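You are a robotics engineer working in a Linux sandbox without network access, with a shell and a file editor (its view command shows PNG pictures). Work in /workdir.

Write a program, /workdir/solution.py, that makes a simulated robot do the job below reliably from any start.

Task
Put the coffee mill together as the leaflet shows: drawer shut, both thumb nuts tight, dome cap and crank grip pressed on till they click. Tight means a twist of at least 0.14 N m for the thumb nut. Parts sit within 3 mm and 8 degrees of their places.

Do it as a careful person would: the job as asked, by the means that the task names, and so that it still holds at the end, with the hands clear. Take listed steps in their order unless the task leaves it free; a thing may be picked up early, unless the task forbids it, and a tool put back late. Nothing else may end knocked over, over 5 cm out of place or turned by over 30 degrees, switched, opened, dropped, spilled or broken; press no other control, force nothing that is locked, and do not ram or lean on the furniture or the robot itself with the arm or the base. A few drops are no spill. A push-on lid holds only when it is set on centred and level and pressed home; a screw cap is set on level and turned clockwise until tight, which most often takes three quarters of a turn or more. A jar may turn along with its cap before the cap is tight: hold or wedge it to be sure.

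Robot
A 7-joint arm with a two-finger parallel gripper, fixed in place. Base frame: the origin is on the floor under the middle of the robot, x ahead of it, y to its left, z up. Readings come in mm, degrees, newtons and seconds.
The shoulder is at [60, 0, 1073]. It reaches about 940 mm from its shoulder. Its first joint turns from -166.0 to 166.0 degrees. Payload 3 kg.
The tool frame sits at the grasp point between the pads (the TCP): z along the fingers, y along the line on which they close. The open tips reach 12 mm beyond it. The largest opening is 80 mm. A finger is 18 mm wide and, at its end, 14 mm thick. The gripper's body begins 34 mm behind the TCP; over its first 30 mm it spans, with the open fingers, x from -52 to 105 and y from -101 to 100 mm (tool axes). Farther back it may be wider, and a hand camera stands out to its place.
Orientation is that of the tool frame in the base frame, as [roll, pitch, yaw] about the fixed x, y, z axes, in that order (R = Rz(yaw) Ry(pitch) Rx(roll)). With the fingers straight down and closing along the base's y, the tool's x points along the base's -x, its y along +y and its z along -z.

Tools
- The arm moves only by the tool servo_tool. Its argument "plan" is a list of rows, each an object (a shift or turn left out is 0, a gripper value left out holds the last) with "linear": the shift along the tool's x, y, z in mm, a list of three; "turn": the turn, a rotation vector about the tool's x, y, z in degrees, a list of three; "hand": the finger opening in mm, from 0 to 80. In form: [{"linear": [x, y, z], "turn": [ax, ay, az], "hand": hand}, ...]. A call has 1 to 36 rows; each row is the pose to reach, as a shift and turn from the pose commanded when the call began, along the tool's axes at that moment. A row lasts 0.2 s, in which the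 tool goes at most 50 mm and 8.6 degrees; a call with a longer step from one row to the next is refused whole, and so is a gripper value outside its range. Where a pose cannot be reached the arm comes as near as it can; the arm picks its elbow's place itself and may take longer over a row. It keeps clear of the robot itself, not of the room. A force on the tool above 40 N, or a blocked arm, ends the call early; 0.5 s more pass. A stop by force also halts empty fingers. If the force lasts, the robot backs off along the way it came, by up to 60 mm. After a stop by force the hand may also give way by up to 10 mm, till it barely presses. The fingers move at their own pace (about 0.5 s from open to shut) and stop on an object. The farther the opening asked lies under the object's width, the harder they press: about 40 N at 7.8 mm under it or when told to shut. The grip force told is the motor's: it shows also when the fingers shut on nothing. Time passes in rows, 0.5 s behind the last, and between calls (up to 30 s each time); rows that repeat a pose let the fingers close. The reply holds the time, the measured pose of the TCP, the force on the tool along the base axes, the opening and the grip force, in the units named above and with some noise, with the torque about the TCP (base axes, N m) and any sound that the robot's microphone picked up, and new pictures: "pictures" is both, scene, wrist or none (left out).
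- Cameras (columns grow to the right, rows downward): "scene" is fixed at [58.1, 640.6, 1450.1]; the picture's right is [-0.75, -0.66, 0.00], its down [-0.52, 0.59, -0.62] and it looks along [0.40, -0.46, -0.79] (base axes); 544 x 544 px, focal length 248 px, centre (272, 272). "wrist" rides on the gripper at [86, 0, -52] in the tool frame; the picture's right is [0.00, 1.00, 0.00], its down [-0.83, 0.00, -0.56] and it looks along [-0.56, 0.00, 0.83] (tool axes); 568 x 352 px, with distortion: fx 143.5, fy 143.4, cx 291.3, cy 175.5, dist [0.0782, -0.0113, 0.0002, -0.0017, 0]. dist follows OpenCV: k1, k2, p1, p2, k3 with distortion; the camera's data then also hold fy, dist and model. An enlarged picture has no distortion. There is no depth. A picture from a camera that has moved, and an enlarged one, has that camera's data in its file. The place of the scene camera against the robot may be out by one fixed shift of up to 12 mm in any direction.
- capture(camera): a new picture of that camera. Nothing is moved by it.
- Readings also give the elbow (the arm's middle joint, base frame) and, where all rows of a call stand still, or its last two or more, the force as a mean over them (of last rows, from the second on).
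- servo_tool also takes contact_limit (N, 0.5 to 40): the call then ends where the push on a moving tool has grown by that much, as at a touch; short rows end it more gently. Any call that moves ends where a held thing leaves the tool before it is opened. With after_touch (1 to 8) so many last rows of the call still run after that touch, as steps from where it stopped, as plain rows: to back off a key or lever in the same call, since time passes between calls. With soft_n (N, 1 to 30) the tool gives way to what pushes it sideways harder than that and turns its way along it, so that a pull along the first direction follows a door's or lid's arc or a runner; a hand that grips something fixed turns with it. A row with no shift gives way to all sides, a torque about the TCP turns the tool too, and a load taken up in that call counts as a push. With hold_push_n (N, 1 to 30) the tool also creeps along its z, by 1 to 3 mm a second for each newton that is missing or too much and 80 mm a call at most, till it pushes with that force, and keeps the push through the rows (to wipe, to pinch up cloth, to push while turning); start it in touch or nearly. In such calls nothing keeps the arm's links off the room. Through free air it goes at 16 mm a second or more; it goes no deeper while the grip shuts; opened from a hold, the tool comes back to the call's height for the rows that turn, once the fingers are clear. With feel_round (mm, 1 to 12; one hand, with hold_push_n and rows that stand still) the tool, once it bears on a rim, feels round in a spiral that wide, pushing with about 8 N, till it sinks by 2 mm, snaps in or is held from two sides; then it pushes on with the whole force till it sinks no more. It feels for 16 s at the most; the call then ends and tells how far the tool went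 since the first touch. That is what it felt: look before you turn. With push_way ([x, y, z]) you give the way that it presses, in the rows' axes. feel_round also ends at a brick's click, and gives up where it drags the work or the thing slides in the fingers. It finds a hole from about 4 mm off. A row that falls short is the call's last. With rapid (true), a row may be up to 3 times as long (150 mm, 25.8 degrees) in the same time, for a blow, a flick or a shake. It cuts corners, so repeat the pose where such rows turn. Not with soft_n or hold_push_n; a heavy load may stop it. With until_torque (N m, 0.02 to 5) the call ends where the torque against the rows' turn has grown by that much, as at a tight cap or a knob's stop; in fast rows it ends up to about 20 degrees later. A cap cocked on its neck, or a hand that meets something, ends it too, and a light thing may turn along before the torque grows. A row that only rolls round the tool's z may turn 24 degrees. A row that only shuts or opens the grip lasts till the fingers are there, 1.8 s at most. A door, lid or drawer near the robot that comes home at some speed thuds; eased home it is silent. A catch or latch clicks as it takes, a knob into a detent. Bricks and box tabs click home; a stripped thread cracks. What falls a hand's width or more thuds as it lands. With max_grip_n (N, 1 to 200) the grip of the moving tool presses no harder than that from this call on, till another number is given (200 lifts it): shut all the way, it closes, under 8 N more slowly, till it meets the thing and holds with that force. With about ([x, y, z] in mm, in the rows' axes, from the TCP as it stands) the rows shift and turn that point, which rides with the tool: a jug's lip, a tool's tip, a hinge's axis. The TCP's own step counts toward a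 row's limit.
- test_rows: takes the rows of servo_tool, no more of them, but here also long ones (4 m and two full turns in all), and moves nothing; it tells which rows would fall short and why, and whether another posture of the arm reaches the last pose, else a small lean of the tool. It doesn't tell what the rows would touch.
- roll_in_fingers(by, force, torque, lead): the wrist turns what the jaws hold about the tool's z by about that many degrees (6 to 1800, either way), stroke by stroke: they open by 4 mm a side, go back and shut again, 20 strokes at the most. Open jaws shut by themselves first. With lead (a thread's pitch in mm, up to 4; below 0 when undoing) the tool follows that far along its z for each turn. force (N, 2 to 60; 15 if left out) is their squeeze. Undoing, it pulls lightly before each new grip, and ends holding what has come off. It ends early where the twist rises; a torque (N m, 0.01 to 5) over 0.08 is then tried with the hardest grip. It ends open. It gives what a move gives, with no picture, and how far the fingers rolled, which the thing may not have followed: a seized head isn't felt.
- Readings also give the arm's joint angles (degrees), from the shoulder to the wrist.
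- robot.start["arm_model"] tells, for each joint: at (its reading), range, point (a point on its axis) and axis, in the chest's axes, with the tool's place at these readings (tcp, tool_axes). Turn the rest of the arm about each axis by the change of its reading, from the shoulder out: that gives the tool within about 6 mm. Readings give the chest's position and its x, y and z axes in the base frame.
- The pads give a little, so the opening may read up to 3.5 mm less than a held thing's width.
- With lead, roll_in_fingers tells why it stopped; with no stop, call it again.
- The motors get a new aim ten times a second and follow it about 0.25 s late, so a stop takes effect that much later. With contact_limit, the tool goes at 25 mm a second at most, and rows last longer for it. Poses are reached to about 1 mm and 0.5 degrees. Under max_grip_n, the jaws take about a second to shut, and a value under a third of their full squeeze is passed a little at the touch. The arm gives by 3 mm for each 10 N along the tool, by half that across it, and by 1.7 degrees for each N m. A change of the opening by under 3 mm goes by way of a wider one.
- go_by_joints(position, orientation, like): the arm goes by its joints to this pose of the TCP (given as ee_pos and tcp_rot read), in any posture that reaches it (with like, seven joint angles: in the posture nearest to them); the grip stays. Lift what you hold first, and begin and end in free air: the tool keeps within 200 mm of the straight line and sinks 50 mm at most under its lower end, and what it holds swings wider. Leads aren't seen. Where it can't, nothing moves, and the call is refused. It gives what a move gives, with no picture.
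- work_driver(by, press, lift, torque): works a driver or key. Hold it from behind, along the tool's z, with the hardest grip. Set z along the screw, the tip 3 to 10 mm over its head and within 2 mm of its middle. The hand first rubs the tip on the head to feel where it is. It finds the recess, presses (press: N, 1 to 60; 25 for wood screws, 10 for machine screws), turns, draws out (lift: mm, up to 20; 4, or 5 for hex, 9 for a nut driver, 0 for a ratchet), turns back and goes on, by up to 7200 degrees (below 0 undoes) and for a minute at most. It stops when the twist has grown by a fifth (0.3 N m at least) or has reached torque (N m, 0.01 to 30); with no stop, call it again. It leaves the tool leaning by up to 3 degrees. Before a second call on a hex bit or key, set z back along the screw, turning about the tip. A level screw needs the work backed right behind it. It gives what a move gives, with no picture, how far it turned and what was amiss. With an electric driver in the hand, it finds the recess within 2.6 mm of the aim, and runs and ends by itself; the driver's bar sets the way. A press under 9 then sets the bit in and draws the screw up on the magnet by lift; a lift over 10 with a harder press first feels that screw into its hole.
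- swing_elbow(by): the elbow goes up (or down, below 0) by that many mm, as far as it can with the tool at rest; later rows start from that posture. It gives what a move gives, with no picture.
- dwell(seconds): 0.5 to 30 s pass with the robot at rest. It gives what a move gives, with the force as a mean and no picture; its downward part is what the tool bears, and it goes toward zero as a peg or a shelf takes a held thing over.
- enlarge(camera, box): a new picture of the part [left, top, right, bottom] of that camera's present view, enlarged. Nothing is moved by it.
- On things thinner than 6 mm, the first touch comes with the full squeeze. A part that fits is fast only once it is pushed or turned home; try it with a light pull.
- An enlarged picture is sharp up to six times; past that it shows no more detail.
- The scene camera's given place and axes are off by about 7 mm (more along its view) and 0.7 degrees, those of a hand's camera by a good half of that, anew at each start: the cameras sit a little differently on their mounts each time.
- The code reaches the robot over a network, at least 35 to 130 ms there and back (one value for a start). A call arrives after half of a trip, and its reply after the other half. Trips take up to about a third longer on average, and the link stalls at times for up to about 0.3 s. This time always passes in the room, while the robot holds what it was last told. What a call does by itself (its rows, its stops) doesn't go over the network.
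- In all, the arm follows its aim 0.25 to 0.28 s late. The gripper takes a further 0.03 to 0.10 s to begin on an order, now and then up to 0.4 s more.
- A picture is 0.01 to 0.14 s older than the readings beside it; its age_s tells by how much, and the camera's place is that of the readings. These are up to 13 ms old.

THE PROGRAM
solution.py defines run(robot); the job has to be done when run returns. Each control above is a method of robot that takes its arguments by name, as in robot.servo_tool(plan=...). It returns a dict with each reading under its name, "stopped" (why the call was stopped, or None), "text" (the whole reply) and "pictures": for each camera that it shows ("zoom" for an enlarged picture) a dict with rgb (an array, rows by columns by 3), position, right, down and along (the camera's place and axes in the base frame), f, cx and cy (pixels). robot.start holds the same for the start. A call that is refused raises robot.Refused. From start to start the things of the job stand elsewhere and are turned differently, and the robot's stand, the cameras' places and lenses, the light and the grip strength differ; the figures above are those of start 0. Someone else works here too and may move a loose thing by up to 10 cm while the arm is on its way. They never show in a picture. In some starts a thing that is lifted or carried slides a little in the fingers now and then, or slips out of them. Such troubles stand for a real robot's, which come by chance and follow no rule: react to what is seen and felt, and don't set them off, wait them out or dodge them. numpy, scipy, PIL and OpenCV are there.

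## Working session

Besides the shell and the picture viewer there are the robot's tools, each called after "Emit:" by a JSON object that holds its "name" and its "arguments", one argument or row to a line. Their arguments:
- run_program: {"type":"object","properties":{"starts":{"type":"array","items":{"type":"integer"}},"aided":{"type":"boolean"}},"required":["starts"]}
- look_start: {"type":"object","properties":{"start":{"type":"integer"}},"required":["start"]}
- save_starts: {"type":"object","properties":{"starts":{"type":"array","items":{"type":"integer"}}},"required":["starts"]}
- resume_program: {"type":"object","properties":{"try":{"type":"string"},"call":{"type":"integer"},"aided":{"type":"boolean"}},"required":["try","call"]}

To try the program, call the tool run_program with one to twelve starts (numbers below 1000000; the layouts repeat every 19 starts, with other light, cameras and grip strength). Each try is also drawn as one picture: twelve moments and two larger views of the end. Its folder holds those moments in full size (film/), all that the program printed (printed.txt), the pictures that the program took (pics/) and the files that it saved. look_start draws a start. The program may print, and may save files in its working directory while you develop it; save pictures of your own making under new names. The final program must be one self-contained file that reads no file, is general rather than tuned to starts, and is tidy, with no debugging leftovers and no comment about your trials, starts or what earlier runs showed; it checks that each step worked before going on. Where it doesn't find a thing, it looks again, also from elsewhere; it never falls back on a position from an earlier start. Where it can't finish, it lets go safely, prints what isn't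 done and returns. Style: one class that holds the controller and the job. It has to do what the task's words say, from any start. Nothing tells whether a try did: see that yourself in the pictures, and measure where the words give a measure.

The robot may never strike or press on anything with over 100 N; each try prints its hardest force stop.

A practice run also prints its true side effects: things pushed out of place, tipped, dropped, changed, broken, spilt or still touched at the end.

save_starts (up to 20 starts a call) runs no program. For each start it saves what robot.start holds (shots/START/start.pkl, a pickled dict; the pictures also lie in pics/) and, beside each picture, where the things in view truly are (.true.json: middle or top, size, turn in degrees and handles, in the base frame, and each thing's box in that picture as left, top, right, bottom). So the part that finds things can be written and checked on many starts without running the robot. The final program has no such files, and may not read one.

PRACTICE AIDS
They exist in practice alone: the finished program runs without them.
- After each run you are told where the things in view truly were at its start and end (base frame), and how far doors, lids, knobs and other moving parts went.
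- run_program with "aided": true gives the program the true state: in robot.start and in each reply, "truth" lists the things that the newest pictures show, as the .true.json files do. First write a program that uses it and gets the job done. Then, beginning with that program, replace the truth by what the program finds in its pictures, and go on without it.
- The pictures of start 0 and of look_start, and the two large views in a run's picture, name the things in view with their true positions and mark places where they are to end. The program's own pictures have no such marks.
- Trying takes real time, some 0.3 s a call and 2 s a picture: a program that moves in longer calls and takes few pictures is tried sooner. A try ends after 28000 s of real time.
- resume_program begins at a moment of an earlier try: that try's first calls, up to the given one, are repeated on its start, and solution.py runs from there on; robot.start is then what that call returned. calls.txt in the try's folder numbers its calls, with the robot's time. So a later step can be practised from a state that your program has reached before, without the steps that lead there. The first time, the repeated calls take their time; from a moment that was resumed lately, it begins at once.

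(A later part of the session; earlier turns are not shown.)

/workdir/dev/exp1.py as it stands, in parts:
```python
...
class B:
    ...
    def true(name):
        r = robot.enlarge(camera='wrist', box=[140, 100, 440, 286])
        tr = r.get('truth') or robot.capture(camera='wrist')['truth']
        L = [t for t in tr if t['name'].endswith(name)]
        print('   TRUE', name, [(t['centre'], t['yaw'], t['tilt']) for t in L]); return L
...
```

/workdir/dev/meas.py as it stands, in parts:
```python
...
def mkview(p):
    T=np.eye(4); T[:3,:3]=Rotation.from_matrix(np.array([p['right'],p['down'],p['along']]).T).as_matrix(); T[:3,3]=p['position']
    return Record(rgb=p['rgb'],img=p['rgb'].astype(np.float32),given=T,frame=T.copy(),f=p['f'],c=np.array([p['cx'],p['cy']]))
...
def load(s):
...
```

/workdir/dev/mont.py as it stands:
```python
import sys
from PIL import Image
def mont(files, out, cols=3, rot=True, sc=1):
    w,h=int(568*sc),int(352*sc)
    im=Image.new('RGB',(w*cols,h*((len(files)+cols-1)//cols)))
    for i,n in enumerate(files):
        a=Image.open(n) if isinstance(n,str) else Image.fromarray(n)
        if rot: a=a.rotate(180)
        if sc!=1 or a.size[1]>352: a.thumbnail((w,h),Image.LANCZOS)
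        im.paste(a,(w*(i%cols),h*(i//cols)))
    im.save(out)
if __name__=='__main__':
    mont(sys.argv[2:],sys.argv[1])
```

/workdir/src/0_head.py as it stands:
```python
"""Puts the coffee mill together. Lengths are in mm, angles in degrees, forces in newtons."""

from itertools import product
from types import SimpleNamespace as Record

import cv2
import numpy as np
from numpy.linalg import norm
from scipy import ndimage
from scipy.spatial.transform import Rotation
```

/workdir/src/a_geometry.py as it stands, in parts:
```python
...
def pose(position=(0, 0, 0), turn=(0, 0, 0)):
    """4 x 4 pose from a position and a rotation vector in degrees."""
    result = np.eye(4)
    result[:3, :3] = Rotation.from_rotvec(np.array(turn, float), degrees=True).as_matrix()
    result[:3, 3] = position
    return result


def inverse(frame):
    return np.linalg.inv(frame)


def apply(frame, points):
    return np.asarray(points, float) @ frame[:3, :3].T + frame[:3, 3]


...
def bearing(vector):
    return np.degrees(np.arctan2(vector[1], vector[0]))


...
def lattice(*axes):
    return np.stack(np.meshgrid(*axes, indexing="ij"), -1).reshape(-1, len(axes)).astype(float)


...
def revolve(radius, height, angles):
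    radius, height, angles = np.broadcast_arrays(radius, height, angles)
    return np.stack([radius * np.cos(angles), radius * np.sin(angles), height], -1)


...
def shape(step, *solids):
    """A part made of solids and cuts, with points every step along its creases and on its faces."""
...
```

```bash
cd /workdir && cat dev/base.py dev/exp1.py dev/m1.py dev/orth.py
```

```text
import numpy as np, cv2, json, pickle, time
from scipy.spatial.transform import Rotation as Rot
from PIL import Image

def down(yaw, lean=0.0):
    """Tool pointing down; the camera looks toward heading yaw; lean tips the fingers toward the heading."""
    return (Rot.from_euler('z', yaw, degrees=True) * Rot.from_euler('y', -lean, degrees=True)).as_matrix() @ np.diag([-1., 1, -1])

class B:
    def __init__(s, robot):
        s.r = robot; s.last = robot.start
        s.p = np.array(s.last['ee_pos'], float); s.R = s.rot()
        s.truth = {}
        s.note(s.last)
    def note(s, rep):
        if "tcp_rot" in rep: s.last = rep
        n = 0
        tr = rep.get('truth')
        if tr:
            if isinstance(tr, dict): tr = tr.get('things', tr)
            s.tr = tr
        return rep
    def rot(s): return Rot.from_euler('xyz', s.last['tcp_rot'], degrees=True).as_matrix()
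    def pos(s): return np.array(s.last['ee_pos'], float)
    def move(s, p, R=None, hand=None, step=40, turn=8, hold=1, **kw):
        p = np.array(p, float); R = s.R if R is None else R
        while True:
            d = s.R.T @ (p - s.p); rv = Rot.from_matrix(s.R.T @ R).as_rotvec(degrees=True)
            n = max(1, int(np.ceil(max(np.linalg.norm(d) / step, np.linalg.norm(rv) / turn))))
            m = min(n, 36 - hold)
            rows = [dict(linear=(d * i / n).tolist(), turn=(rv * i / n).tolist()) for i in list(range(1, m + 1)) + [m] * (hold if m == n else 0)]
            if hand is not None:
                for r in rows: r['hand'] = hand
            rep = s.note(s.r.servo_tool(plan=rows, **kw))
            if rep['stopped']:
                print('stopped', rep['stopped']); s.p = s.pos(); s.R = s.rot(); return rep
            s.p = s.p + s.R @ d * m / n; s.R = s.R @ Rot.from_rotvec(rv * m / n, degrees=True).as_matrix()
            if m == n: return rep
    def cam(s):
        c0 = s.r.start['pictures']['wrist'] if 'wrist' in s.r.start.get('pictures', {}) else None
        if not hasattr(s, 'mount'):
            rep = s.r.start if c0 is not None else s.note(s.r.capture(camera='wrist'))
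            c0 = rep['pictures']['wrist']
            R0 = Rot.from_euler('xyz', rep['tcp_rot'], degrees=True).as_matrix()
            s.mount = (R0.T @ (c0['position'] - rep['ee_pos']), R0.T @ np.array([c0['right'], c0['down'], c0['along']]).T); s.c0 = c0
        R = s.rot(); A = R @ s.mount[1]
        return dict(s.c0, position=s.pos() + R @ s.mount[0], right=A[:, 0], down=A[:, 1], along=A[:, 2])
    def zoom(s, X, size):
        c = s.cam(); u, v = proj(c, X)
        d = np.array(X) - c['position']
        h = max(size * 143.5 / (d @ c['along']), 58) / 2; w = h * 568 / 352
        h = min(h, 176); w = min(w, 284)
        u = np.clip(u, w, 568 - w); v = np.clip(v, h, 352 - h)
        return s.note(s.r.enlarge(camera='wrist', box=[int(u - w), int(v - h), int(u + w), int(v + h)]))['pictures']['zoom']
    def view(s, X, yaw, elev, dist, size, lean=None):
        """camera looks at X from the given heading and elevation"""
        s.cam()
        if lean is None: lean = max(0, 90 - elev - 34)
        R = down(yaw, lean); a, e = np.radians([yaw, elev])
        cp = np.array(X) - dist * np.array([np.cos(a) * np.cos(e), np.sin(a) * np.cos(e), -np.sin(e)])
        p = cp - R @ s.mount[0]
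        return p, R

def proj(c, X):
    d = np.array(X) - c['position']; x = d @ c['right'] / (d @ c['along']); y = d @ c['down'] / (d @ c['along'])
    r2 = x*x+y*y; k = 1 + c['dist'][0]*r2 + c['dist'][1]*r2*r2
    return c['cx'] + c['f']*x*k, c['cy'] + c['fy']*y*k
import numpy as np, cv2, json, pickle, time
from scipy.spatial.transform import Rotation as Rot
from PIL import Image

def down(yaw, lean=0.0):
    """Tool pointing down; the camera looks toward heading yaw; lean tips the fingers toward the heading."""
    return (Rot.from_euler('z', yaw, degrees=True) * Rot.from_euler('y', -lean, degrees=True)).as_matrix() @ np.diag([-1., 1, -1])

class B:
    def __init__(s, robot):
        s.r = robot; s.last = robot.start
        s.p = np.array(s.last['ee_pos'], float); s.R = s.rot()
        s.truth = {}
        s.note(s.last)
    def note(s, rep):
        if "tcp_rot" in rep: s.last = rep
        n = 0
        tr = rep.get('truth')
        if tr:
            if isinstance(tr, dict): tr = tr.get('things', tr)
            s.tr = tr
        return rep
    def rot(s): return Rot.from_euler('xyz', s.last['tcp_rot'], degrees=True).as_matrix()
    def pos(s): return np.array(s.last['ee_pos'], float)
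    def move(s, p, R=None, hand=None, step=40, turn=8, hold=1, **kw):
        p = np.array(p, float); R = s.R if R is None else R
        while True:
            d = s.R.T @ (p - s.p); rv = Rot.from_matrix(s.R.T @ R).as_rotvec(degrees=True)
            n = max(1, int(np.ceil(max(np.linalg.norm(d) / step, np.linalg.norm(rv) / turn))))
            m = min(n, 36 - hold)
            rows = [dict(linear=(d * i / n).tolist(), turn=(rv * i / n).tolist()) for i in list(range(1, m + 1)) + [m] * (hold if m == n else 0)]
            if hand is not None:
                for r in rows: r['hand'] = hand
            rep = s.note(s.r.servo_tool(plan=rows, **kw))
            if rep['stopped']:
                print('stopped', rep['stopped']); s.p = s.pos(); s.R = s.rot(); return rep
            s.p = s.p + s.R @ d * m / n; s.R = s.R @ Rot.from_rotvec(rv * m / n, degrees=True).as_matrix()
            if m == n: return rep
    def cam(s):
        c0 = s.r.start['pictures']['wrist'] if 'wrist' in s.r.start.get('pictures', {}) else None
        if not hasattr(s, 'mount'):
            rep = s.r.start if c0 is not None else s.note(s.r.capture(camera='wrist'))
            c0 = rep['pictures']['wrist']
            R0 = Rot.from_euler('xyz', rep['tcp_rot'], degrees=True).as_matrix()
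            s.mount = (R0.T @ (c0['position'] - rep['ee_pos']), R0.T @ np.array([c0['right'], c0['down'], c0['along']]).T); s.c0 = c0
        R = s.rot(); A = R @ s.mount[1]
        return dict(s.c0, position=s.pos() + R @ s.mount[0], right=A[:, 0], down=A[:, 1], along=A[:, 2])
    def zoom(s, X, size):
        c = s.cam(); u, v = proj(c, X)
        d = np.array(X) - c['position']
        h = max(size * 143.5 / (d @ c['along']), 58) / 2; w = h * 568 / 352
        h = min(h, 176); w = min(w, 284)
        u = np.clip(u, w, 568 - w); v = np.clip(v, h, 352 - h)
        return s.note(s.r.enlarge(camera='wrist', box=[int(u - w), int(v - h), int(u + w), int(v + h)]))['pictures']['zoom']
    def view(s, X, yaw, elev, dist, size, lean=None):
        """camera looks at X from the given heading and elevation"""
        s.cam()
        if lean is None: lean = max(0, 90 - elev - 34)
        R = down(yaw, lean); a, e = np.radians([yaw, elev])
        cp = np.array(X) - dist * np.array([np.cos(a) * np.cos(e), np.sin(a) * np.cos(e), -np.sin(e)])
        p = cp - R @ s.mount[0]
        return p, R

def proj(c, X):
    d = np.array(X) - c['position']; x = d @ c['right'] / (d @ c['along']); y = d @ c['down'] / (d @ c['along'])
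    r2 = x*x+y*y; k = 1 + c['dist'][0]*r2 + c['dist'][1]*r2*r2
    return c['cx'] + c['f']*x*k, c['cy'] + c['fy']*y*k
def run(robot):
    b = B(robot)
    T = {}
    for t in robot.start['truth']: T.setdefault(t['name'].split()[-1], []).append(t)
    def say(tag, rep):
        extra = [l for l in rep['text'].split('\n') if l.split(':')[0] not in ('clock', 'ee_pos', 'tcp_rot', 'ft_force', 'moment', 'opening', 'finger_force', 'joint angles', 'elbow', 'chest position', 'chest axes', "joints allow a turn about the tool's z of")]
        print(tag, *[rep.get(k) for k in ('clock', 'ee_pos', 'ft_force', 'moment', 'opening', 'finger_force')], extra, [k for k in rep if k not in robot.start and 'allow' not in k])
    def go(p, R=None, **kw):
        b.p, b.R = b.pos(), b.rot(); R = b.R if R is None else R
        b.move(p, R, **kw)
        if 'contact_limit' not in kw:
            b.p, b.R = b.pos(), b.rot(); b.move(p, R)
        return b.last
    def fly(p, yaw, lean=0, h=960, **kw):
        b.move([*b.pos()[:2], h], hold=0)
        b.move([*(b.p[:2] + p[:2]) / 2, h], down((yaw + getattr(b, 'yaw', 0)) / 2), hold=0); b.yaw = yaw
        b.move([*p[:2], h], down(yaw, lean), hold=0, **kw); go(p, down(yaw, lean))
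    def hand(w, **kw): return b.note(robot.servo_tool(plan=[dict(hand=w)] * 3, **kw))
    def true(name):
        r = robot.enlarge(camera='wrist', box=[140, 100, 440, 286])
        tr = r.get('truth') or robot.capture(camera='wrist')['truth']
        L = [t for t in tr if t['name'].endswith(name)]
        print('   TRUE', name, [(t['centre'], t['yaw'], t['tilt']) for t in L]); return L
    c = robot.start['pictures']['scene']
    for yaw in (-35, 55, 120):
        go([400, 400, 1250], down(yaw, 0))
        d = b.pos() + [0, 0, 70] - c['position']; u, v = 272 + c['f'] * d @ c['right'] / (d @ c['along']), 272 + c['f'] * d @ c['down'] / (d @ c['along'])
        robot.enlarge(camera='scene', box=[int(np.clip(q, 0, 544)) for q in (u - 75, v - 75, u + 75, v + 75)])
    go([380, 230, 1000], down(0))
    for plan in ([dict(linear=[-50, 0, 0])], [dict(linear=[-50, 0, 0]), dict(linear=[-600, 0, 0]), dict(turn=[0, 0, 170])]):
        print(robot.test_rows(plan=plan).keys(), robot.test_rows(plan=plan)['text'])
    def pick(name, z, yaw=45, w=40, lean=0, off=(0, 0, 0), k=0, h=960):
        t = T[name][k]; p = np.r_[t['centre'][:2], z] + Rot.from_euler('z', t['yaw'], degrees=True).apply(off)
        fly(p + [0, 0, 25], yaw, lean, hand=w, h=h); go(p, contact_limit=6); say('grip ' + name, hand(0)); go(p + [0, 0, 30]); say('lifted', b.note(robot.dwell(seconds=1))); true(name)
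    pick('case', 740 + 80 + 2.5, yaw=45, w=56, off=(-39.7, 0, 0), h=900)
    p = b.pos() - [0, 0, 29]; say('down', go(p, step=5)); true('case')
    say('drag', go(p + [-14, -14, 0], step=5)); hand(56); go(b.pos() + [0, 0, 60])
    t = true('case')[0]; C = np.r_[t['centre'][:2], 740]; Q = Rot.from_euler('z', t['yaw'], degrees=True).as_matrix(); cy = t['yaw']
    pick('crank', 754.5, yaw=-46, off=(-37.5, 0, 0))
    fly(np.array([290, 600, 756]), -46); go([290, 600, 754.5]); hand(40); go([290, 600, 800]); T['crank'] = true('crank')
    pick('drawer', 740 + 32, yaw=-70, w=75, off=(0, -31, 0))
    fly(C + Q @ [0, -60 - 87 - 4, 49], cy + 90)
    say('drawer in', go(C + Q @ [0, -60 - 40, 49], contact_limit=5)); hand(70); true('drawer'); true('case')
    go(b.pos() + Q @ [0, -10, 40]); hand(0); go(C + Q @ [0, -145, 90], down(cy + 90, -35)); go(C + Q @ [0, -145, 90], down(cy + 90, 20)); go(C + Q @ [0, -145, 40])
    say('drawer push', go(C + Q @ [0, -90, 40], contact_limit=3)); true('drawer'); true('case'); go(b.pos() + Q @ [0, -20, 0])
    def put(name, z, at=(0, 0, 0), yaw=45, lean=0, above=25, w=40, h=960, lim=5, rel=True):
        p = C + Q @ at + [0, 0, z]
        fly(p + [0, 0, above], yaw, lean, h=h); true(name); say('put ' + name + str(p), go(p - [0, 0, 3], contact_limit=lim))
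        if b.pos()[2] > p[2] + 2 and name != 'nut':
            say('feel', b.note(robot.servo_tool(plan=[{}] * 3, hold_push_n=8, feel_round=3)))
            say('put', go([*b.pos()[:2], p[2] - 3], contact_limit=lim))
        if rel: hand(w); go(b.pos() + [0, 0, 60]); true(name)
    pick('ring', 740 + 12 + 12 + .7, w=55); put('ring', 68 + 24.7, w=50)
    pick('spindle', 745 + 112, w=30); put('spindle', 58 + 112, above=35, h=1000)
    pick('hopper', 740 + 48, yaw=178, lean=-35, w=78, h=1010); put('hopper', 80 + 48, yaw=cy + 180, lean=-35, above=110, w=75, h=1010)
    for k, s in ((0, -46), (1, 46)):
        pick('nut', 740 + 16, k=k); put('nut', 84 + 16, at=(s, s, 0), yaw=cy + 45 + (0 if s > 0 else 0), rel=False, above=30)
        for i in range(3):
            say('roll', b.note(robot.roll_in_fingers(by=1800, lead=1.0, torque=0.2))); true('nut')
            if 'twist' in b.last['text']: break
        true('case'); hand(40); go(b.pos() + [0, 0, 30]); break
    pick('sleeve', 740 + 14); put('sleeve', 138 + 14, above=50, h=980)
    pick('wheel', 740 + 13.5, w=50); put('wheel', 150 + 13.5, above=40, w=50, h=980)
    pick('crank', 740 + 15, yaw=T['crank'][0]['yaw'], off=(-37.5, 0, 0)); put('crank', 159 + 15, yaw=cy, h=980)
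    pick('cap', 740 + 13.5, h=980); put('cap', 175 + 13.5, h=980, rel=False)
    say('press', b.note(robot.servo_tool(plan=[{}] * 10, hold_push_n=25))); hand(40); go(b.pos() + [0, 0, 40]); true('cap')
    pick('grip', 740 + 28, w=45, h=1000); put('grip', 164.4 + 28, at=(75.5, 0, 0), h=1000, rel=False)
    say('press', b.note(robot.servo_tool(plan=[{}] * 10, hold_push_n=25))); hand(45); go(b.pos() + [0, 0, 60]); true('grip')
from meas import *
S=dict(sleeve=shape(1,lathe([(4.5,0),(9,0),(9,11.5),(8.5,12),(5.5,12),(4.5,11)],'w')),
nut=shape(1,lathe([(3.2,0),(7,0),(7,5),(10.3,5),(10.3,17.5),(9.8,18),(4.2,18),(3.2,17)],'w')),
hopper=shape(2,box((-58,58),(-58,58),(0,3),'w'),lathe([(0,3),(20,3),(27,25),(27,48),(0,48)],'w')))
out={}
for s in (4,17,8,11):
    objs,fing=load(s)
    use=[o for o in objs if o.kind in ('sleeve','nut')]
    for o in use: o.body=S[o.kind]; o.sigma=np.array([1e-3]*6)
    # coarse: colour centroid
    A=[];y=[]
    for o in use:
        for v in o.views:
            if o.kind!='nut': continue
            X=apply(o.T,[0,0,10.5]); u=project(v,X); m=(v.img[...,0]>1.5*v.img[...,2]); m=ndimage.binary_fill_holes(m); lab,n=ndimage.label(m)
            cs=[np.array(ndimage.center_of_mass(lab==i))[::-1] for i in range(1,n+1) if (lab==i).sum()>1500]
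            c=min(cs,key=lambda c:norm(c-u)); L=apply(inverse(v.frame),X)
            for n in np.eye(2):
                G=np.r_[n,-n@L[:2]/L[2]]*v.f/L[2]; A.append(-np.r_[G,np.radians(np.cross(L,G))]); y.append(n@(c-u))
    A=np.array(A); x=np.linalg.solve(A.T@A+np.diag([.1]*3+[30]*3),A.T@y); corr=pose(x[:3],x[3:])
    for o in use: o.sigma=np.array([3,3,3,1e-3,1e-3,1e-3])
    corr,E=joint(use,corr,[1,.6,.4,.3,.2,.2])
    print(s,x,corr[:3,3],turn_between(np.eye(4),corr))
    for o in use: print('  ',o.kind,o.T[:3,3],o.truth['centre'])
    sh=[]
    for e in E:
        a=e.n*np.sqrt(e.wt)[:,None]; sh.append(np.linalg.lstsq(a,e.res*np.sqrt(e.wt),rcond=None)[0]/e.scale)
    print('   per-view shift rms mm',np.std(sh,0),'score',np.mean([e.wt.mean() for e in E]))
    out[s]=corr
pickle.dump(out,open('/tmp/corr.pkl','wb'))
from acc import *
NOM=np.eye(4); a=np.arctan2(.5625,.8268); NOM[:3,:3]=np.array([[0,1,0],[-np.cos(a),0,-np.sin(a)],[-np.sin(a),0,np.cos(a)]]).T; NOM[:3,3]=[86.4,0,-52]
def orth(kind,axis,q,ar,br,sc,side=0,objs=None,best=None,gain=1):
    a,b=np.meshgrid(np.arange(*ar,1/sc),np.arange(*br,1/sc)); i,j=[k for k in range(3) if k!=axis]
    P=np.zeros(a.shape+(3,)); P[...,i]=a; P[...,j]=b; P[...,axis]=q; A=np.zeros(P.shape); W=np.zeros(a.shape)+1e-6
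    L=[]
    for o in objs or ALL:
        if o.kind!=kind: continue
        for v in o.views:
            e=unit(apply(inverse(o.T),v.frame[:3,3])-P.mean((0,1)))
            if side and e[axis]*side<.35: continue
            uv=project(v,apply(o.T,P)); ok=(uv>0).all(-1)&(uv<[567,350]).all(-1); L.append((abs(e[axis])*ok.mean(),sample(v.img,uv),ok))
    L.sort(key=lambda l:-l[0])
    for _,im,ok in L[:best]: A+=im*ok[...,None]; W+=ok
    im=np.ascontiguousarray(np.clip(A/W[...,None]*gain,0,255).astype(np.uint8)[::-1]); g=10 if sc<5 else 5; ov=im.copy()
    for x in range(int(np.ceil(ar[0]/g))*g,int(ar[1]),g):
        u=int((x-ar[0])*sc); cv2.line(ov,(u,0),(u,9999),(70,70,255)); cv2.putText(im,str(x),(u+1,im.shape[0]-3),0,.33,(255,255,0))
    for y in range(int(np.ceil(br[0]/g))*g,int(br[1]),g):
        u=im.shape[0]-1-int((y-br[0])*sc); cv2.line(ov,(0,u),(9999,u),(70,70,255)); cv2.putText(im,str(y),(1,u-1),0,.33,(255,255,0))
    return cv2.addWeighted(im,.75,ov,.25,0)
F=[Record(kind='f',T=v.given@inverse(NOM),views=[v]) for v in FING if v.rep['opening']<1]
if __name__=='__main__':
  sheet([[orth('case',2,80,(-70,70),(-70,70),3.3,gain=1.6),orth('case',1,-60,(-70,70),(-5,85),4.5,-1,best=2,gain=2),orth('hopper',2,3,(-62,62),(-62,62),3.6,best=8)],
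  [orth('drawer',2,32,(-32,32),(-60,60),3.6,best=1),orth('drawer',0,26,(-60,60),(-4,40),5,1,best=1),orth('f',0,9,(-30,30),(-40,16),7,objs=F)],
  [orth('crank',2,6,(-52,52),(-14,14),7,best=3,gain=2),orth('crank',1,0,(-52,52),(-8,26),7,1,best=1,gain=2)]],'/tmp/a.png')
```

View /workdir/start0/pics/000_scene.png

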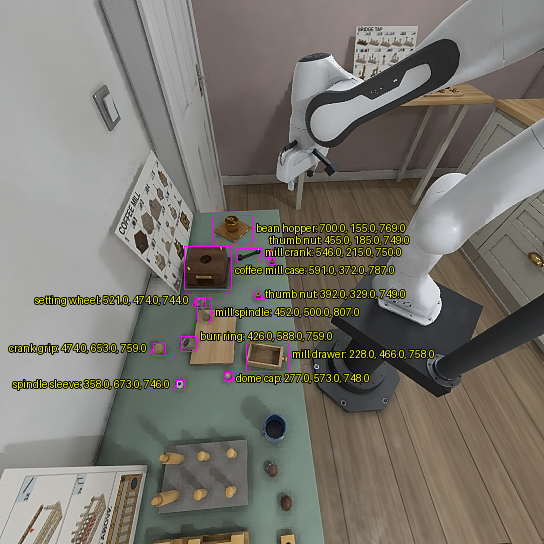

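View /workdir/runs/009_start2/film.png

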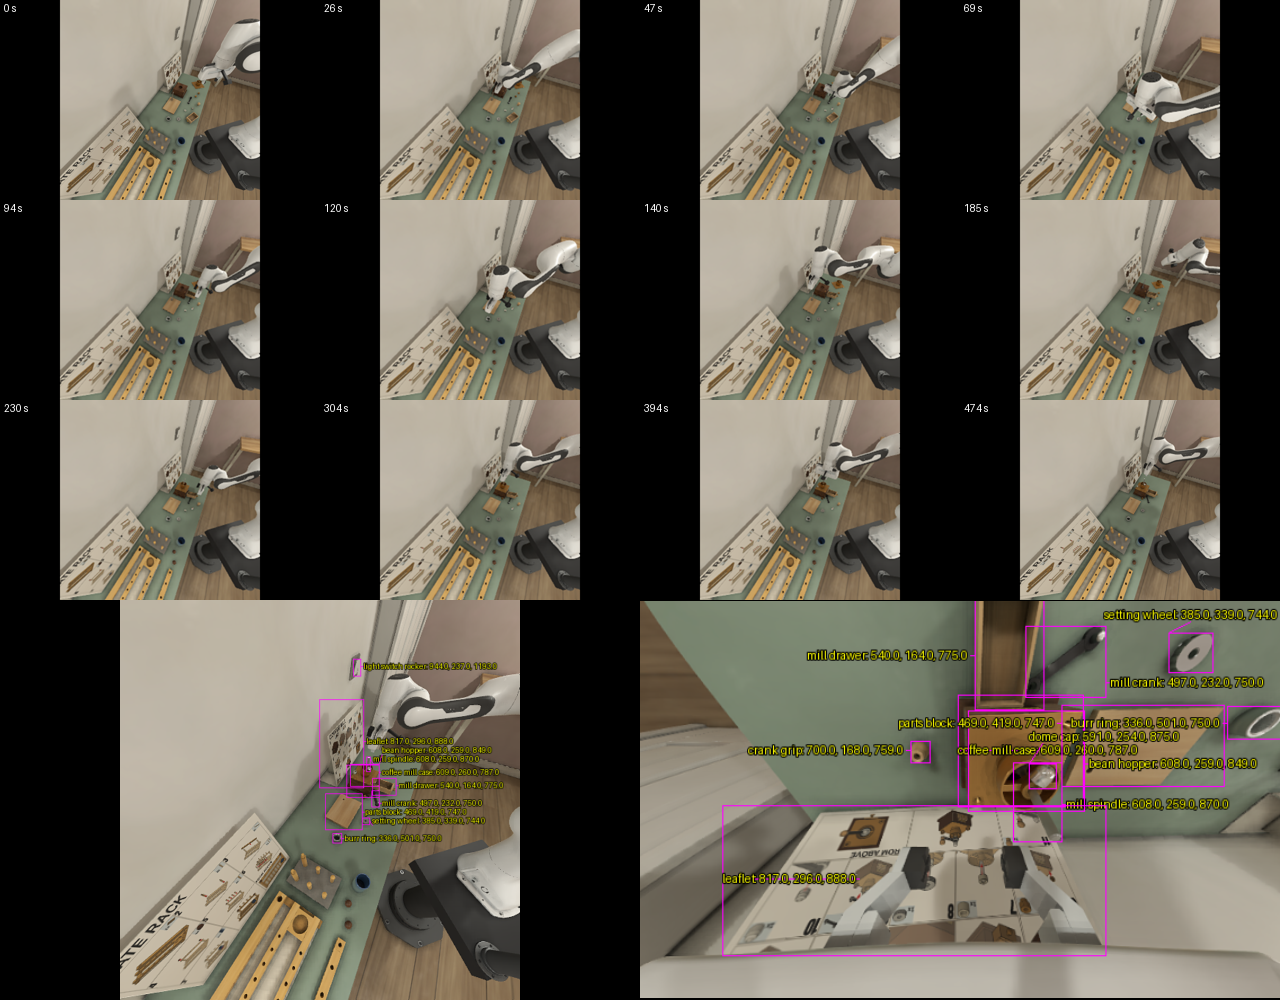

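```bash
cd /workdir && cat > dev/lay.py <<'E'
import json,glob,numpy as np,cv2
from scipy.spatial.transform import Rotation as R
def truth(s):
    T={}
    out=[]
    for f in sorted(glob.glob(f'/workdir/shots/{s}/**/*.true.json',recursive=True)):
        d=json.load(open(f)); d=d.get('things',d) if isinstance(d,dict) else d
        for t in d:
            k=(t['name'],tuple(t['centre'])) if 'centre' in t else None
            if k and k not in T: T[k]=t; out.append(t)
    return out
if __name__=='__main__':
  ims=[]
  for s in range(19):
    im=np.full((260,400,3),255,np.uint8); a=np.radians(90 if s==7 else 45); n=np.array([np.cos(a),np.sin(a)]); r=np.array([n[1],-n[0]])
    P=lambda p:(int(200+p@r*.33),int(330-p@n*.33-40))
    cv2.circle(im,P(np.array([60,0])),int(800*.33),(200,200,200))
    for t in truth(s):
        c=np.array(t['centre'][:2]); sz=np.array(t['size'][:2])/2; Q=R.from_euler('z',t['yaw'],degrees=True).as_matrix()[:2,:2]
        pts=np.array([P(c+Q@(sz*k)) for k in ([1,1],[1,-1],[-1,-1],[-1,1])]); cv2.polylines(im,[pts],True,(0,0,0))
        nm=t['name'].split()[-1]
        if nm=='case': cv2.line(im,P(c+Q@[0,-60]),P(c+Q@[0,-177]),(0,0,255),2)
        cv2.putText(im,nm[:3],P(c),0,.33,(255,0,0))
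    cv2.putText(im,str(s),(3,14),0,.5,(0,120,0)); cv2.rectangle(im,(0,0),(399,259),(0,0,0)); ims.append(im)
  ims.append(ims[0]*0+255)
  cv2.imwrite('/tmp/a.png',np.vstack([np.hstack(ims[i:i+4]) for i in range(0,20,4)]))
  print([ (t['name'],t['centre'],t['size'],t['yaw']) for t in truth(0)])
E
python3 dev/lay.py
```

```text
[('coffee mill case', [591.0, 372.0, 787.0], [136.0, 136.0, 94.0], -140.0), ('burr ring', [426.0, 588.0, 759.0], [38.0, 38.0, 21.0], 63.0), ('mill spindle', [452.0, 500.0, 807.0], [24.0, 24.0, 124.0], -47.0), ('bean hopper', [700.0, 155.0, 769.0], [116.0, 116.0, 58.0], 4.0), ('spindle sleeve', [358.0, 673.0, 746.0], [18.0, 18.0, 12.0], 65.0), ('setting wheel', [521.0, 474.0, 744.0], [34.0, 34.0, 9.0], -46.0), ('mill crank', [546.0, 215.0, 750.0], [95.0, 20.0, 20.0], -112.0), ('mill drawer', [228.0, 466.0, 758.0], [57.0, 112.0, 36.0], -58.0), ('thumb nut', [392.0, 329.0, 749.0], [21.0, 21.0, 18.0], -73.0), ('thumb nut', [455.0, 185.0, 749.0], [21.0, 21.0, 18.0], -44.0), ('dome cap', [277.0, 573.0, 748.0], [19.0, 19.0, 17.0], 17.0), ('crank grip', [474.0, 653.0, 759.0], [27.0, 27.0, 39.0], 35.0)]
```

View /tmp/a.png

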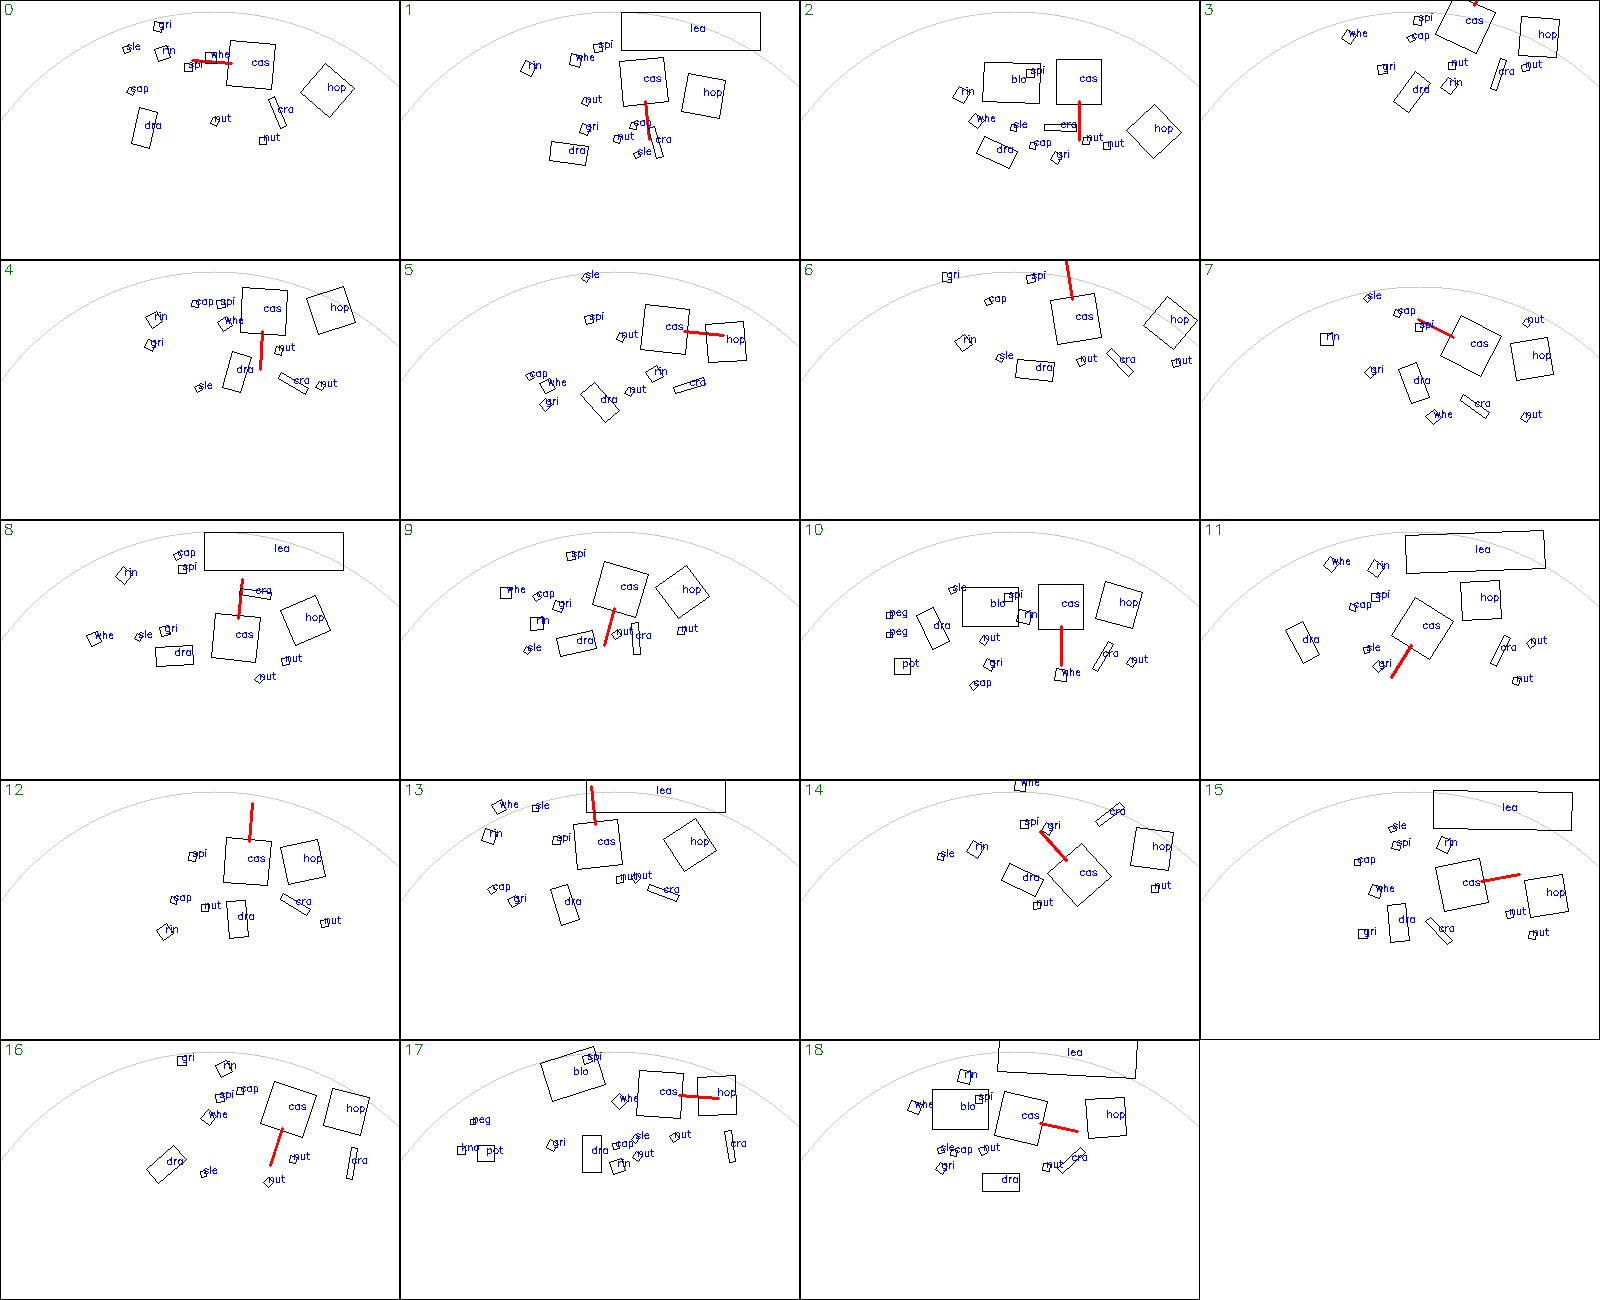

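```bash
cd /workdir && cat > /tmp/t.py <<'E'
import sys; sys.path.insert(0,'/workdir/dev')
from meas import *
for s in list(range(0,21,2))+[26,1007,500010]:
    st=pickle.load(open(f'/workdir/shots/{s}/start.pkl','rb')); p=st['pictures']['wrist']; q=st['pictures']['scene']
    T=np.eye(4); T[:3,:3]=Rotation.from_euler('xyz',st['tcp_rot'],degrees=True).as_matrix(); T[:3,3]=st['ee_pos']
    M=inverse(T)@mkview(p).given
    print(s,M[:3,3],np.degrees(np.arctan2(-M[0,2],M[2,2])).round(2),p['rgb'].shape[:2],round(p['f']),q['rgb'].shape[:2],round(q['f']),'dist' in q,st['ee_pos'],st['chest position'])
print([k for k in st],[k for k in p],[k for k in q])
D=pickle.load(open(glob.glob(f'/workdir/runs/*_start8/views.pkl')[0],'rb'))
for e in D['log'][4:8]:
    p=e['pic']; r=e['rep']; T=np.eye(4); T[:3,:3]=Rotation.from_euler('xyz',r['tcp_rot'],degrees=True).as_matrix(); T[:3,3]=r['ee_pos']
    print(p['f'],p['cx'],p['cy'],(inverse(T)@mkview(p).given)[:3,2],[k for k in p])
print(st['arm_model'])
E
python3 /tmp/t.py; cat runs/010_start2/printed.txt | cut -c1-300 | tail -30
```

```text
0 [ 86.6   0.2 -52.7] 34.21 (352, 568) 144 (544, 544) 248 False [438.7, 69.0, 1041.3] [0.0, -0.2, 1073.1]
2 [ 85.7  -0.2 -52.8] 34.26 (352, 568) 144 (544, 544) 225 False [379.2, 232.0, 1091.7] [-0.1, -0.0, 1073.0]
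4 [ 86.7  -0.6 -52.5] 34.21 (352, 568) 144 (544, 544) 242 False [404.5, 181.5, 1093.6] [0.1, -0.2, 1073.0]
6 [ 86.   -0.3 -52.5] 34.2 (352, 568) 144 (544, 544) 210 False [378.6, -67.8, 1053.5] [-0.0, -0.2, 1072.9]
8 [ 87.1  -0.1 -52.9] 34.22 (352, 568) 144 (544, 544) 203 False [407.5, 147.5, 1041.1] [-0.0, -0.0, 1073.1]
10 [ 86.7   0.8 -52.8] 34.23 (352, 568) 144 (544, 544) 218 False [279.7, 431.3, 1037.5] [0.0, 0.0, 1073.0]
12 [ 86.6   0.4 -52.7] 34.21 (352, 568) 144 (544, 544) 230 False [427.5, -152.0, 1086.1] [-0.0, -0.1, 1072.9]
14 [ 86.8   0.1 -52.8] 34.24 (352, 568) 144 (544, 544) 216 False [441.0, -227.5, 1015.0] [0.1, 0.2, 1073.1]
16 [ 86.4  -0.6 -52.7] 34.22 (352, 568) 144 (544, 544) 199 False [435.8, -154.2, 1053.7] [0.1, 0.1, 1072.9]
18 [ 87.1   0.3 -52.7] 34.3 (352, 568) 144 (544, 544) 237 False [429.2, 339.6, 1108.2] [0.1, 0.1, 1073.0]
20 [ 86.1   0.5 -52.8] 34.16 (352, 568) 144 (544, 544) 252 False [504.7, -78.9, 1043.9] [0.0, -0.3, 1072.9]
26 [ 85.   -0.4 -50.5] 34.21 (352, 568) 144 (544, 544) 182 False [497.1, 203.4, 1078.8] [-0.1, -0.1, 1073.0]
1007 [ 86.    0.5 -52.5] 34.17 (352, 568) 144 (544, 544) 237 False [313.8, 463.5, 1076.0] [0.1, -0.1, 1073.2]
500010 [ 86.8  -0.4 -52.4] 34.2 (352, 568) 144 (544, 544) 221 False [371.3, -53.4, 1075.6] [0.0, -0.0, 1073.0]
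['stopped', 'text', 'clock', 'ee_pos', 'tcp_rot', 'ft_force', 'moment', 'opening', 'finger_force', 'joint angles', 'elbow', 'chest position', 'chest axes', 'pictures', 'arm_model'] ['position', 'right', 'down', 'along', 'f', 'cx', 'cy', 'fy', 'dist', 'model', 'age_s', 'rgb'] ['position', 'right', 'down', 'along', 'f', 'cx', 'cy', 'age_s', 'rgb']
458.5 282.5 -49.9 [-0.56 -0.    0.83] ['position', 'right', 'down', 'along', 'f', 'cx', 'cy', 'age_s', 'rgb']
325.2 289.4 255.2 [-0.56 -0.    0.83] ['position', 'right', 'down', 'along', 'f', 'cx', 'cy', 'age_s', 'rgb']
894.4 -57.1 606.3 [-0.56 -0.    0.83] ['position', 'right', 'down', 'along', 'f', 'cx', 'cy', 'age_s', 'rgb']
871.4 556.0 130.2 [-0.56 -0.    0.83] ['position', 'right', 'down', 'along', 'f', 'cx', 'cy', 'age_s', 'rgb']
{'at': [1.54, -44.1, -10.23, 156.72, -7.71, 67.1, -2.82], 'range': [[-164.0, 164.0], [-99.0, 99.0], [-164.0, 164.0], [6.0, 174.0], [-164.0, 164.0], [-33.0, 179.0], [-209.0, 119.0]], 'point': [[60.0, 0.0, 0.0], [60.0, 0.0, 0.0], [-159.8, -5.9, 226.9], [-101.2, -19.0, 283.4], [283.4, -49.1, 209.4], [283.4, -49.1, 209.4], [371.3, -53.4, 102.4]], 'axis': [[0.0, 0.0, 1.0], [-0.0269, 0.9996, 0.0], [-0.6957, -0.0187, 0.7181], [0.101, 0.9872, 0.1236], [0.9201, -0.0454, -0.389], [0.0493, 0.9988, 0.0001], [0.0001, 0.0001, -1.0]], 'slides': [False, False, False, False, False, False, False], 'tcp': [371.3, -53.4, 2.4], 'tool_axes': [[-1.0, 0.0001, -0.0001], [0.0001, 1.0, 0.0001], [0.0001, 0.0001, -1.0]]}
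clock: 98.3
ee_pos: [499.9, 161.6, 829.8]
tcp_rot: [179.9, -35.0, -135.0]
ft_force: [-0.4, 0.2, -0.4]
moment: [-0.01, 0.04, 0.01]
opening: 0.0
finger_force: 29.4
joint angles: [152.8, -45.3, -124.1, 114.8, -43.6, 83.3, 10.0]
elbow: [319.3, -56.4, 1261.9]
joints allow a turn about the tool's z of: [110.0, -230.0]
chest position: [-0.1, -0.0, 1073.0]
chest axes: [[1.0, 0.0, 0.0], [0.0, 1.0, 0.0], [0.0, 0.0, 1.0]]
stops so far: 1, the hardest at 40 N
every row is in reach
clock: 99.6
ee_pos: [485.8, 148.4, 805.5]
tcp_rot: [-179.4, -34.8, -135.5]
ft_force: [1.3, -1.7, -1.0]
moment: [0.06, 0.13, -0.07]
opening: 0.0
finger_force: 0.0
joint angles: [148.9, -48.9, -122.2, 118.2, -48.9, 82.2, 13.7]
elbow: [322.8, -79.3, 1247.2]
joints allow a turn about the tool's z of: [110.0, -230.0]
chest position: [0.4, -0.3, 1073.0]
chest axes: [[1.0, -0.0002, -0.0005], [0.0002, 1.0, 0.0002], [0.0005, -0.0002, 1.0]]
stops so far: 2, the hardest at 45 N
stopped in row 3: the force on the tool passed its limit at 45 N (the readings are from after the stop); the commanded pose is now the measured one
```

```bash
cd /workdir && cat > src/c_pictures.py <<'E'
# ---------------------------------------------------------------- pictures

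def camera_frame(picture):
    axes = np.array([picture["right"], picture["down"], picture["along"]]).T
    return pose(picture["position"], Rotation.from_matrix(axes).as_rotvec(degrees=True))


def make_view(picture):
    """A picture with its camera, and with the warmth, greenness and brightness of its pixels."""
    rgb = np.ascontiguousarray(picture["rgb"], np.uint8)
    logs = np.log(cv2.GaussianBlur(rgb.astype(np.float32), (0, 0), 1.2) + 6)
    tones = logs @ np.float32([[1, -0.5, 1 / 3], [0, 1, 1 / 3], [-1, -0.5, 1 / 3]])
    return Record(rgb=rgb, tones=tones, told=camera_frame(picture), frame=camera_frame(picture),
                  focal=picture["f"], centre=np.array([picture["cx"], picture["cy"]]) - 0.5,
                  bend=picture.get("dist", (0, 0))[:2], size=np.array(rgb.shape[1::-1]))


def project(view, points):
    local = (points - view.frame[:3, 3]) @ view.frame[:3, :3]
    flat = local[..., :2] / np.maximum(local[..., 2:], 1e-3)
    if any(view.bend):
        square = (flat ** 2).sum(-1, keepdims=True).clip(max=5)
        flat = flat * (1 + view.bend[0] * square + view.bend[1] * square ** 2)
    return flat * view.focal + view.centre


def in_picture(view, pixels, margin=2):
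    return ((pixels >= margin) & (pixels < view.size - 1 - margin)).all(-1)


def look_up(image, pixels):
    columns = np.clip(pixels[..., 0] + 0.5, 0, image.shape[1] - 1).astype(int)
    rows = np.clip(pixels[..., 1] + 0.5, 0, image.shape[0] - 1).astype(int)
    return image[rows, columns]


def table_tone(views):
    """The tone of the table top, which is the greenest large thing in view."""
    tones = np.concatenate([view.tones[::4, ::4].reshape(-1, 3) for view in views])
    green = tones[:, 1] - 0.35 * np.abs(tones[:, 0])
    tone = np.median(tones[green > np.quantile(green, 0.96)], 0)
    for _ in range(5):
        tone = np.median(tones[is_table(tones - tone)], 0)
    return tone


def is_table(tones):
    """Which tones, taken against the table's, are those of the table in light or shade."""
    return (np.abs(tones[..., 0]) < 0.14) & (tones[..., 1] > -0.045) & (tones[..., 1] < 0.08)


def bare(views, tone, points):
    """In how many views the table shows through each point, and how many hold that point at all."""
    green, seen = np.zeros((2,) + points.shape[:-1], int)
    for view in views:
        pixels = project(view, points)
        inside = in_picture(view, pixels)
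        green[inside] += is_table(look_up(view.tones, pixels[inside]) - tone)
        seen += inside
    return green, seen


def largest_patch(mask):
    labels, _ = ndimage.label(mask)
    return mask & (labels == 1 + np.bincount(labels.ravel(), minlength=2)[1:].argmax())


def find_table(views, tone, height):
    """The table's frame (y points at the wall behind it) and its extent in that frame, or None."""
    span = np.arange(-1200, 1200, 6)
    points = lattice(span, span, [height])
    green = (bare(views, tone, points)[0] > 0) & (norm(points[:, :2], axis=1) < 1200)
    green = ndimage.binary_opening(green.reshape(len(span), -1), iterations=2)
    points = points[(green & largest_patch(ndimage.binary_dilation(green, iterations=4))).ravel()]
    if len(points) < 2000:
        return None
    ways = revolve(1.0, 0.0, np.radians(np.arange(0, 180, 0.25)))
    way = ways[np.argmin([np.ptp(np.quantile(points @ way, (0.003, 0.997))) for way in ways])]
    frame = pose((0, 0, height), (0, 0, bearing(way * np.mean(points @ way)) - 90))
    low, high = np.quantile(apply(inverse(frame), points)[:, :2], (0.001, 0.999), axis=0)
    return Record(frame=frame, low=low, high=high)


E
cat > dev/lib.py <<'E'
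import glob,pickle,sys,json,time
sys.path.insert(0,'/workdir/dev')
for _f in sorted(glob.glob('/workdir/src/*.py')): exec(compile(open(_f).read(),_f,'exec'))
np.set_printoptions(precision=2,suppress=True,linewidth=200)
NAMES={'coffee mill case':'case','burr ring':'ring','mill spindle':'spindle','bean hopper':'hopper','spindle sleeve':'sleeve','setting wheel':'wheel','mill crank':'crank','mill drawer':'drawer','thumb nut':'nut','dome cap':'cap','crank grip':'grip','parts block':'block'}
def sheet(ims,cols,path='/tmp/a.png',scale=1):
    h=max(i.shape[0] for i in ims); w=max(i.shape[1] for i in ims); rows=-(-len(ims)//cols); S=np.zeros((rows*h,cols*w,3),np.uint8)
    for k,i in enumerate(ims): S[k//cols*h:k//cols*h+i.shape[0],k%cols*w:k%cols*w+i.shape[1]]=i
    if scale!=1: S=cv2.resize(S,None,fx=scale,fy=scale,interpolation=cv2.INTER_AREA)
    cv2.imwrite(path,S[...,::-1])
E
cat > /tmp/t.py <<'E'
import sys; sys.path.insert(0,'/workdir/dev')
from lib import *
ims=[]
for s in list(range(0,21))+[26,1007,500010]:
    st=pickle.load(open(f'/workdir/shots/{s}/start.pkl','rb')); v=make_view(st['pictures']['scene']); tone=table_tone([v]); t=find_table([v],tone,740)
    print(s,tone,t and (round(bearing(t.frame[:3,1]),1),t.low.round(),t.high.round(),(t.high-t.low)[1].round()))
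    im=v.rgb.copy(); im[is_table(v.tones-tone)]=(0,255,0)
    if t:
        for a,b in [((0,0),(1,0)),((1,0),(1,1)),((1,1),(0,1))]:
            P=np.c_[t.low+(t.high-t.low)*np.linspace(a,b,100),np.zeros(100)]
            for u in project(v,apply(t.frame,P)).clip(-99,999): cv2.circle(im,tuple(u.astype(int)),2,(255,0,0),-1)
    ims.append(im)
sheet(ims,6,scale=.45)
E
python3 /tmp/t.py
```

```text
0 [-0.04  0.11  4.68] (np.float64(45.0), array([-526.,  403.]), array([496., 891.]), np.float64(488.0))
1 [0.04 0.08 4.85] (np.float64(43.8), array([-498.,  325.]), array([524., 823.]), np.float64(498.0))
2 [0.13 0.13 4.77] (np.float64(46.0), array([-696.,  359.]), array([656., 860.]), np.float64(501.0))
3 [-0.01  0.12  4.61] (np.float64(44.0), array([-334.,  538.]), array([ 540., 1021.]), np.float64(483.0))
4 [0.08 0.13 4.78] (np.float64(45.2), array([-703.,  455.]), array([601., 951.]), np.float64(496.0))
5 [0.   0.14 4.8 ] (np.float64(45.0), array([-518.,  420.]), array([526., 916.]), np.float64(496.0))
6 [-0.08  0.11  4.68] (np.float64(44.5), array([-395.,  453.]), array([616., 960.]), np.float64(508.0))
7 [0.04 0.1  4.72] (np.float64(88.2), array([-472.,  352.]), array([497., 853.]), np.float64(501.0))
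8 [0.11 0.1  4.8 ] (np.float64(45.0), array([-791.,  361.]), array([484., 861.]), np.float64(501.0))
9 [0.08 0.1  4.73] (np.float64(45.0), array([-747.,  445.]), array([479., 938.]), np.float64(492.0))
10 [0.08 0.12 5.01] (np.float64(45.2), array([-1007.,   324.]), array([574., 829.]), np.float64(504.0))
11 [-0.07  0.12  4.77] (np.float64(45.2), array([-584.,  362.]), array([461., 849.]), np.float64(488.0))
12 [0.04 0.12 4.69] (np.float64(41.5), array([-460.,  318.]), array([447., 838.]), np.float64(520.0))
13 [0.08 0.11 4.84] (np.float64(43.8), array([-670.,  379.]), array([372., 866.]), np.float64(487.0))
14 [0.14 0.09 4.73] (np.float64(45.5), array([-373.,  473.]), array([626., 971.]), np.float64(498.0))
15 [-0.02  0.1   4.85] (np.float64(44.5), array([-517.,  361.]), array([540., 857.]), np.float64(496.0))
16 [0.01 0.13 4.67] (np.float64(45.0), array([-322.,  395.]), array([602., 899.]), np.float64(505.0))
17 [0.08 0.08 4.78] (np.float64(44.8), array([-910.,  445.]), array([481., 933.]), np.float64(488.0))
18 [-0.03  0.13  4.79] (np.float64(45.0), array([-420.,  407.]), array([465., 887.]), np.float64(479.0))
19 [0.09 0.12 4.54] (np.float64(45.0), array([-543.,  395.]), array([501., 891.]), np.float64(496.0))
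20 [-0.06  0.12  4.81] (np.float64(43.2), array([-498.,  325.]), array([501., 826.]), np.float64(501.0))
26 [0.13 0.11 4.88] (np.float64(90.0), array([-1008.,   348.]), array([492., 852.]), np.float64(504.0))
1007 [0.04 0.12 4.78] (np.float64(45.0), array([-887.,  395.]), array([501., 878.]), np.float64(484.0))
500010 [-0.05  0.12  4.76] (np.float64(45.0), array([-458.,  445.]), array([607., 942.]), np.float64(496.0))
```

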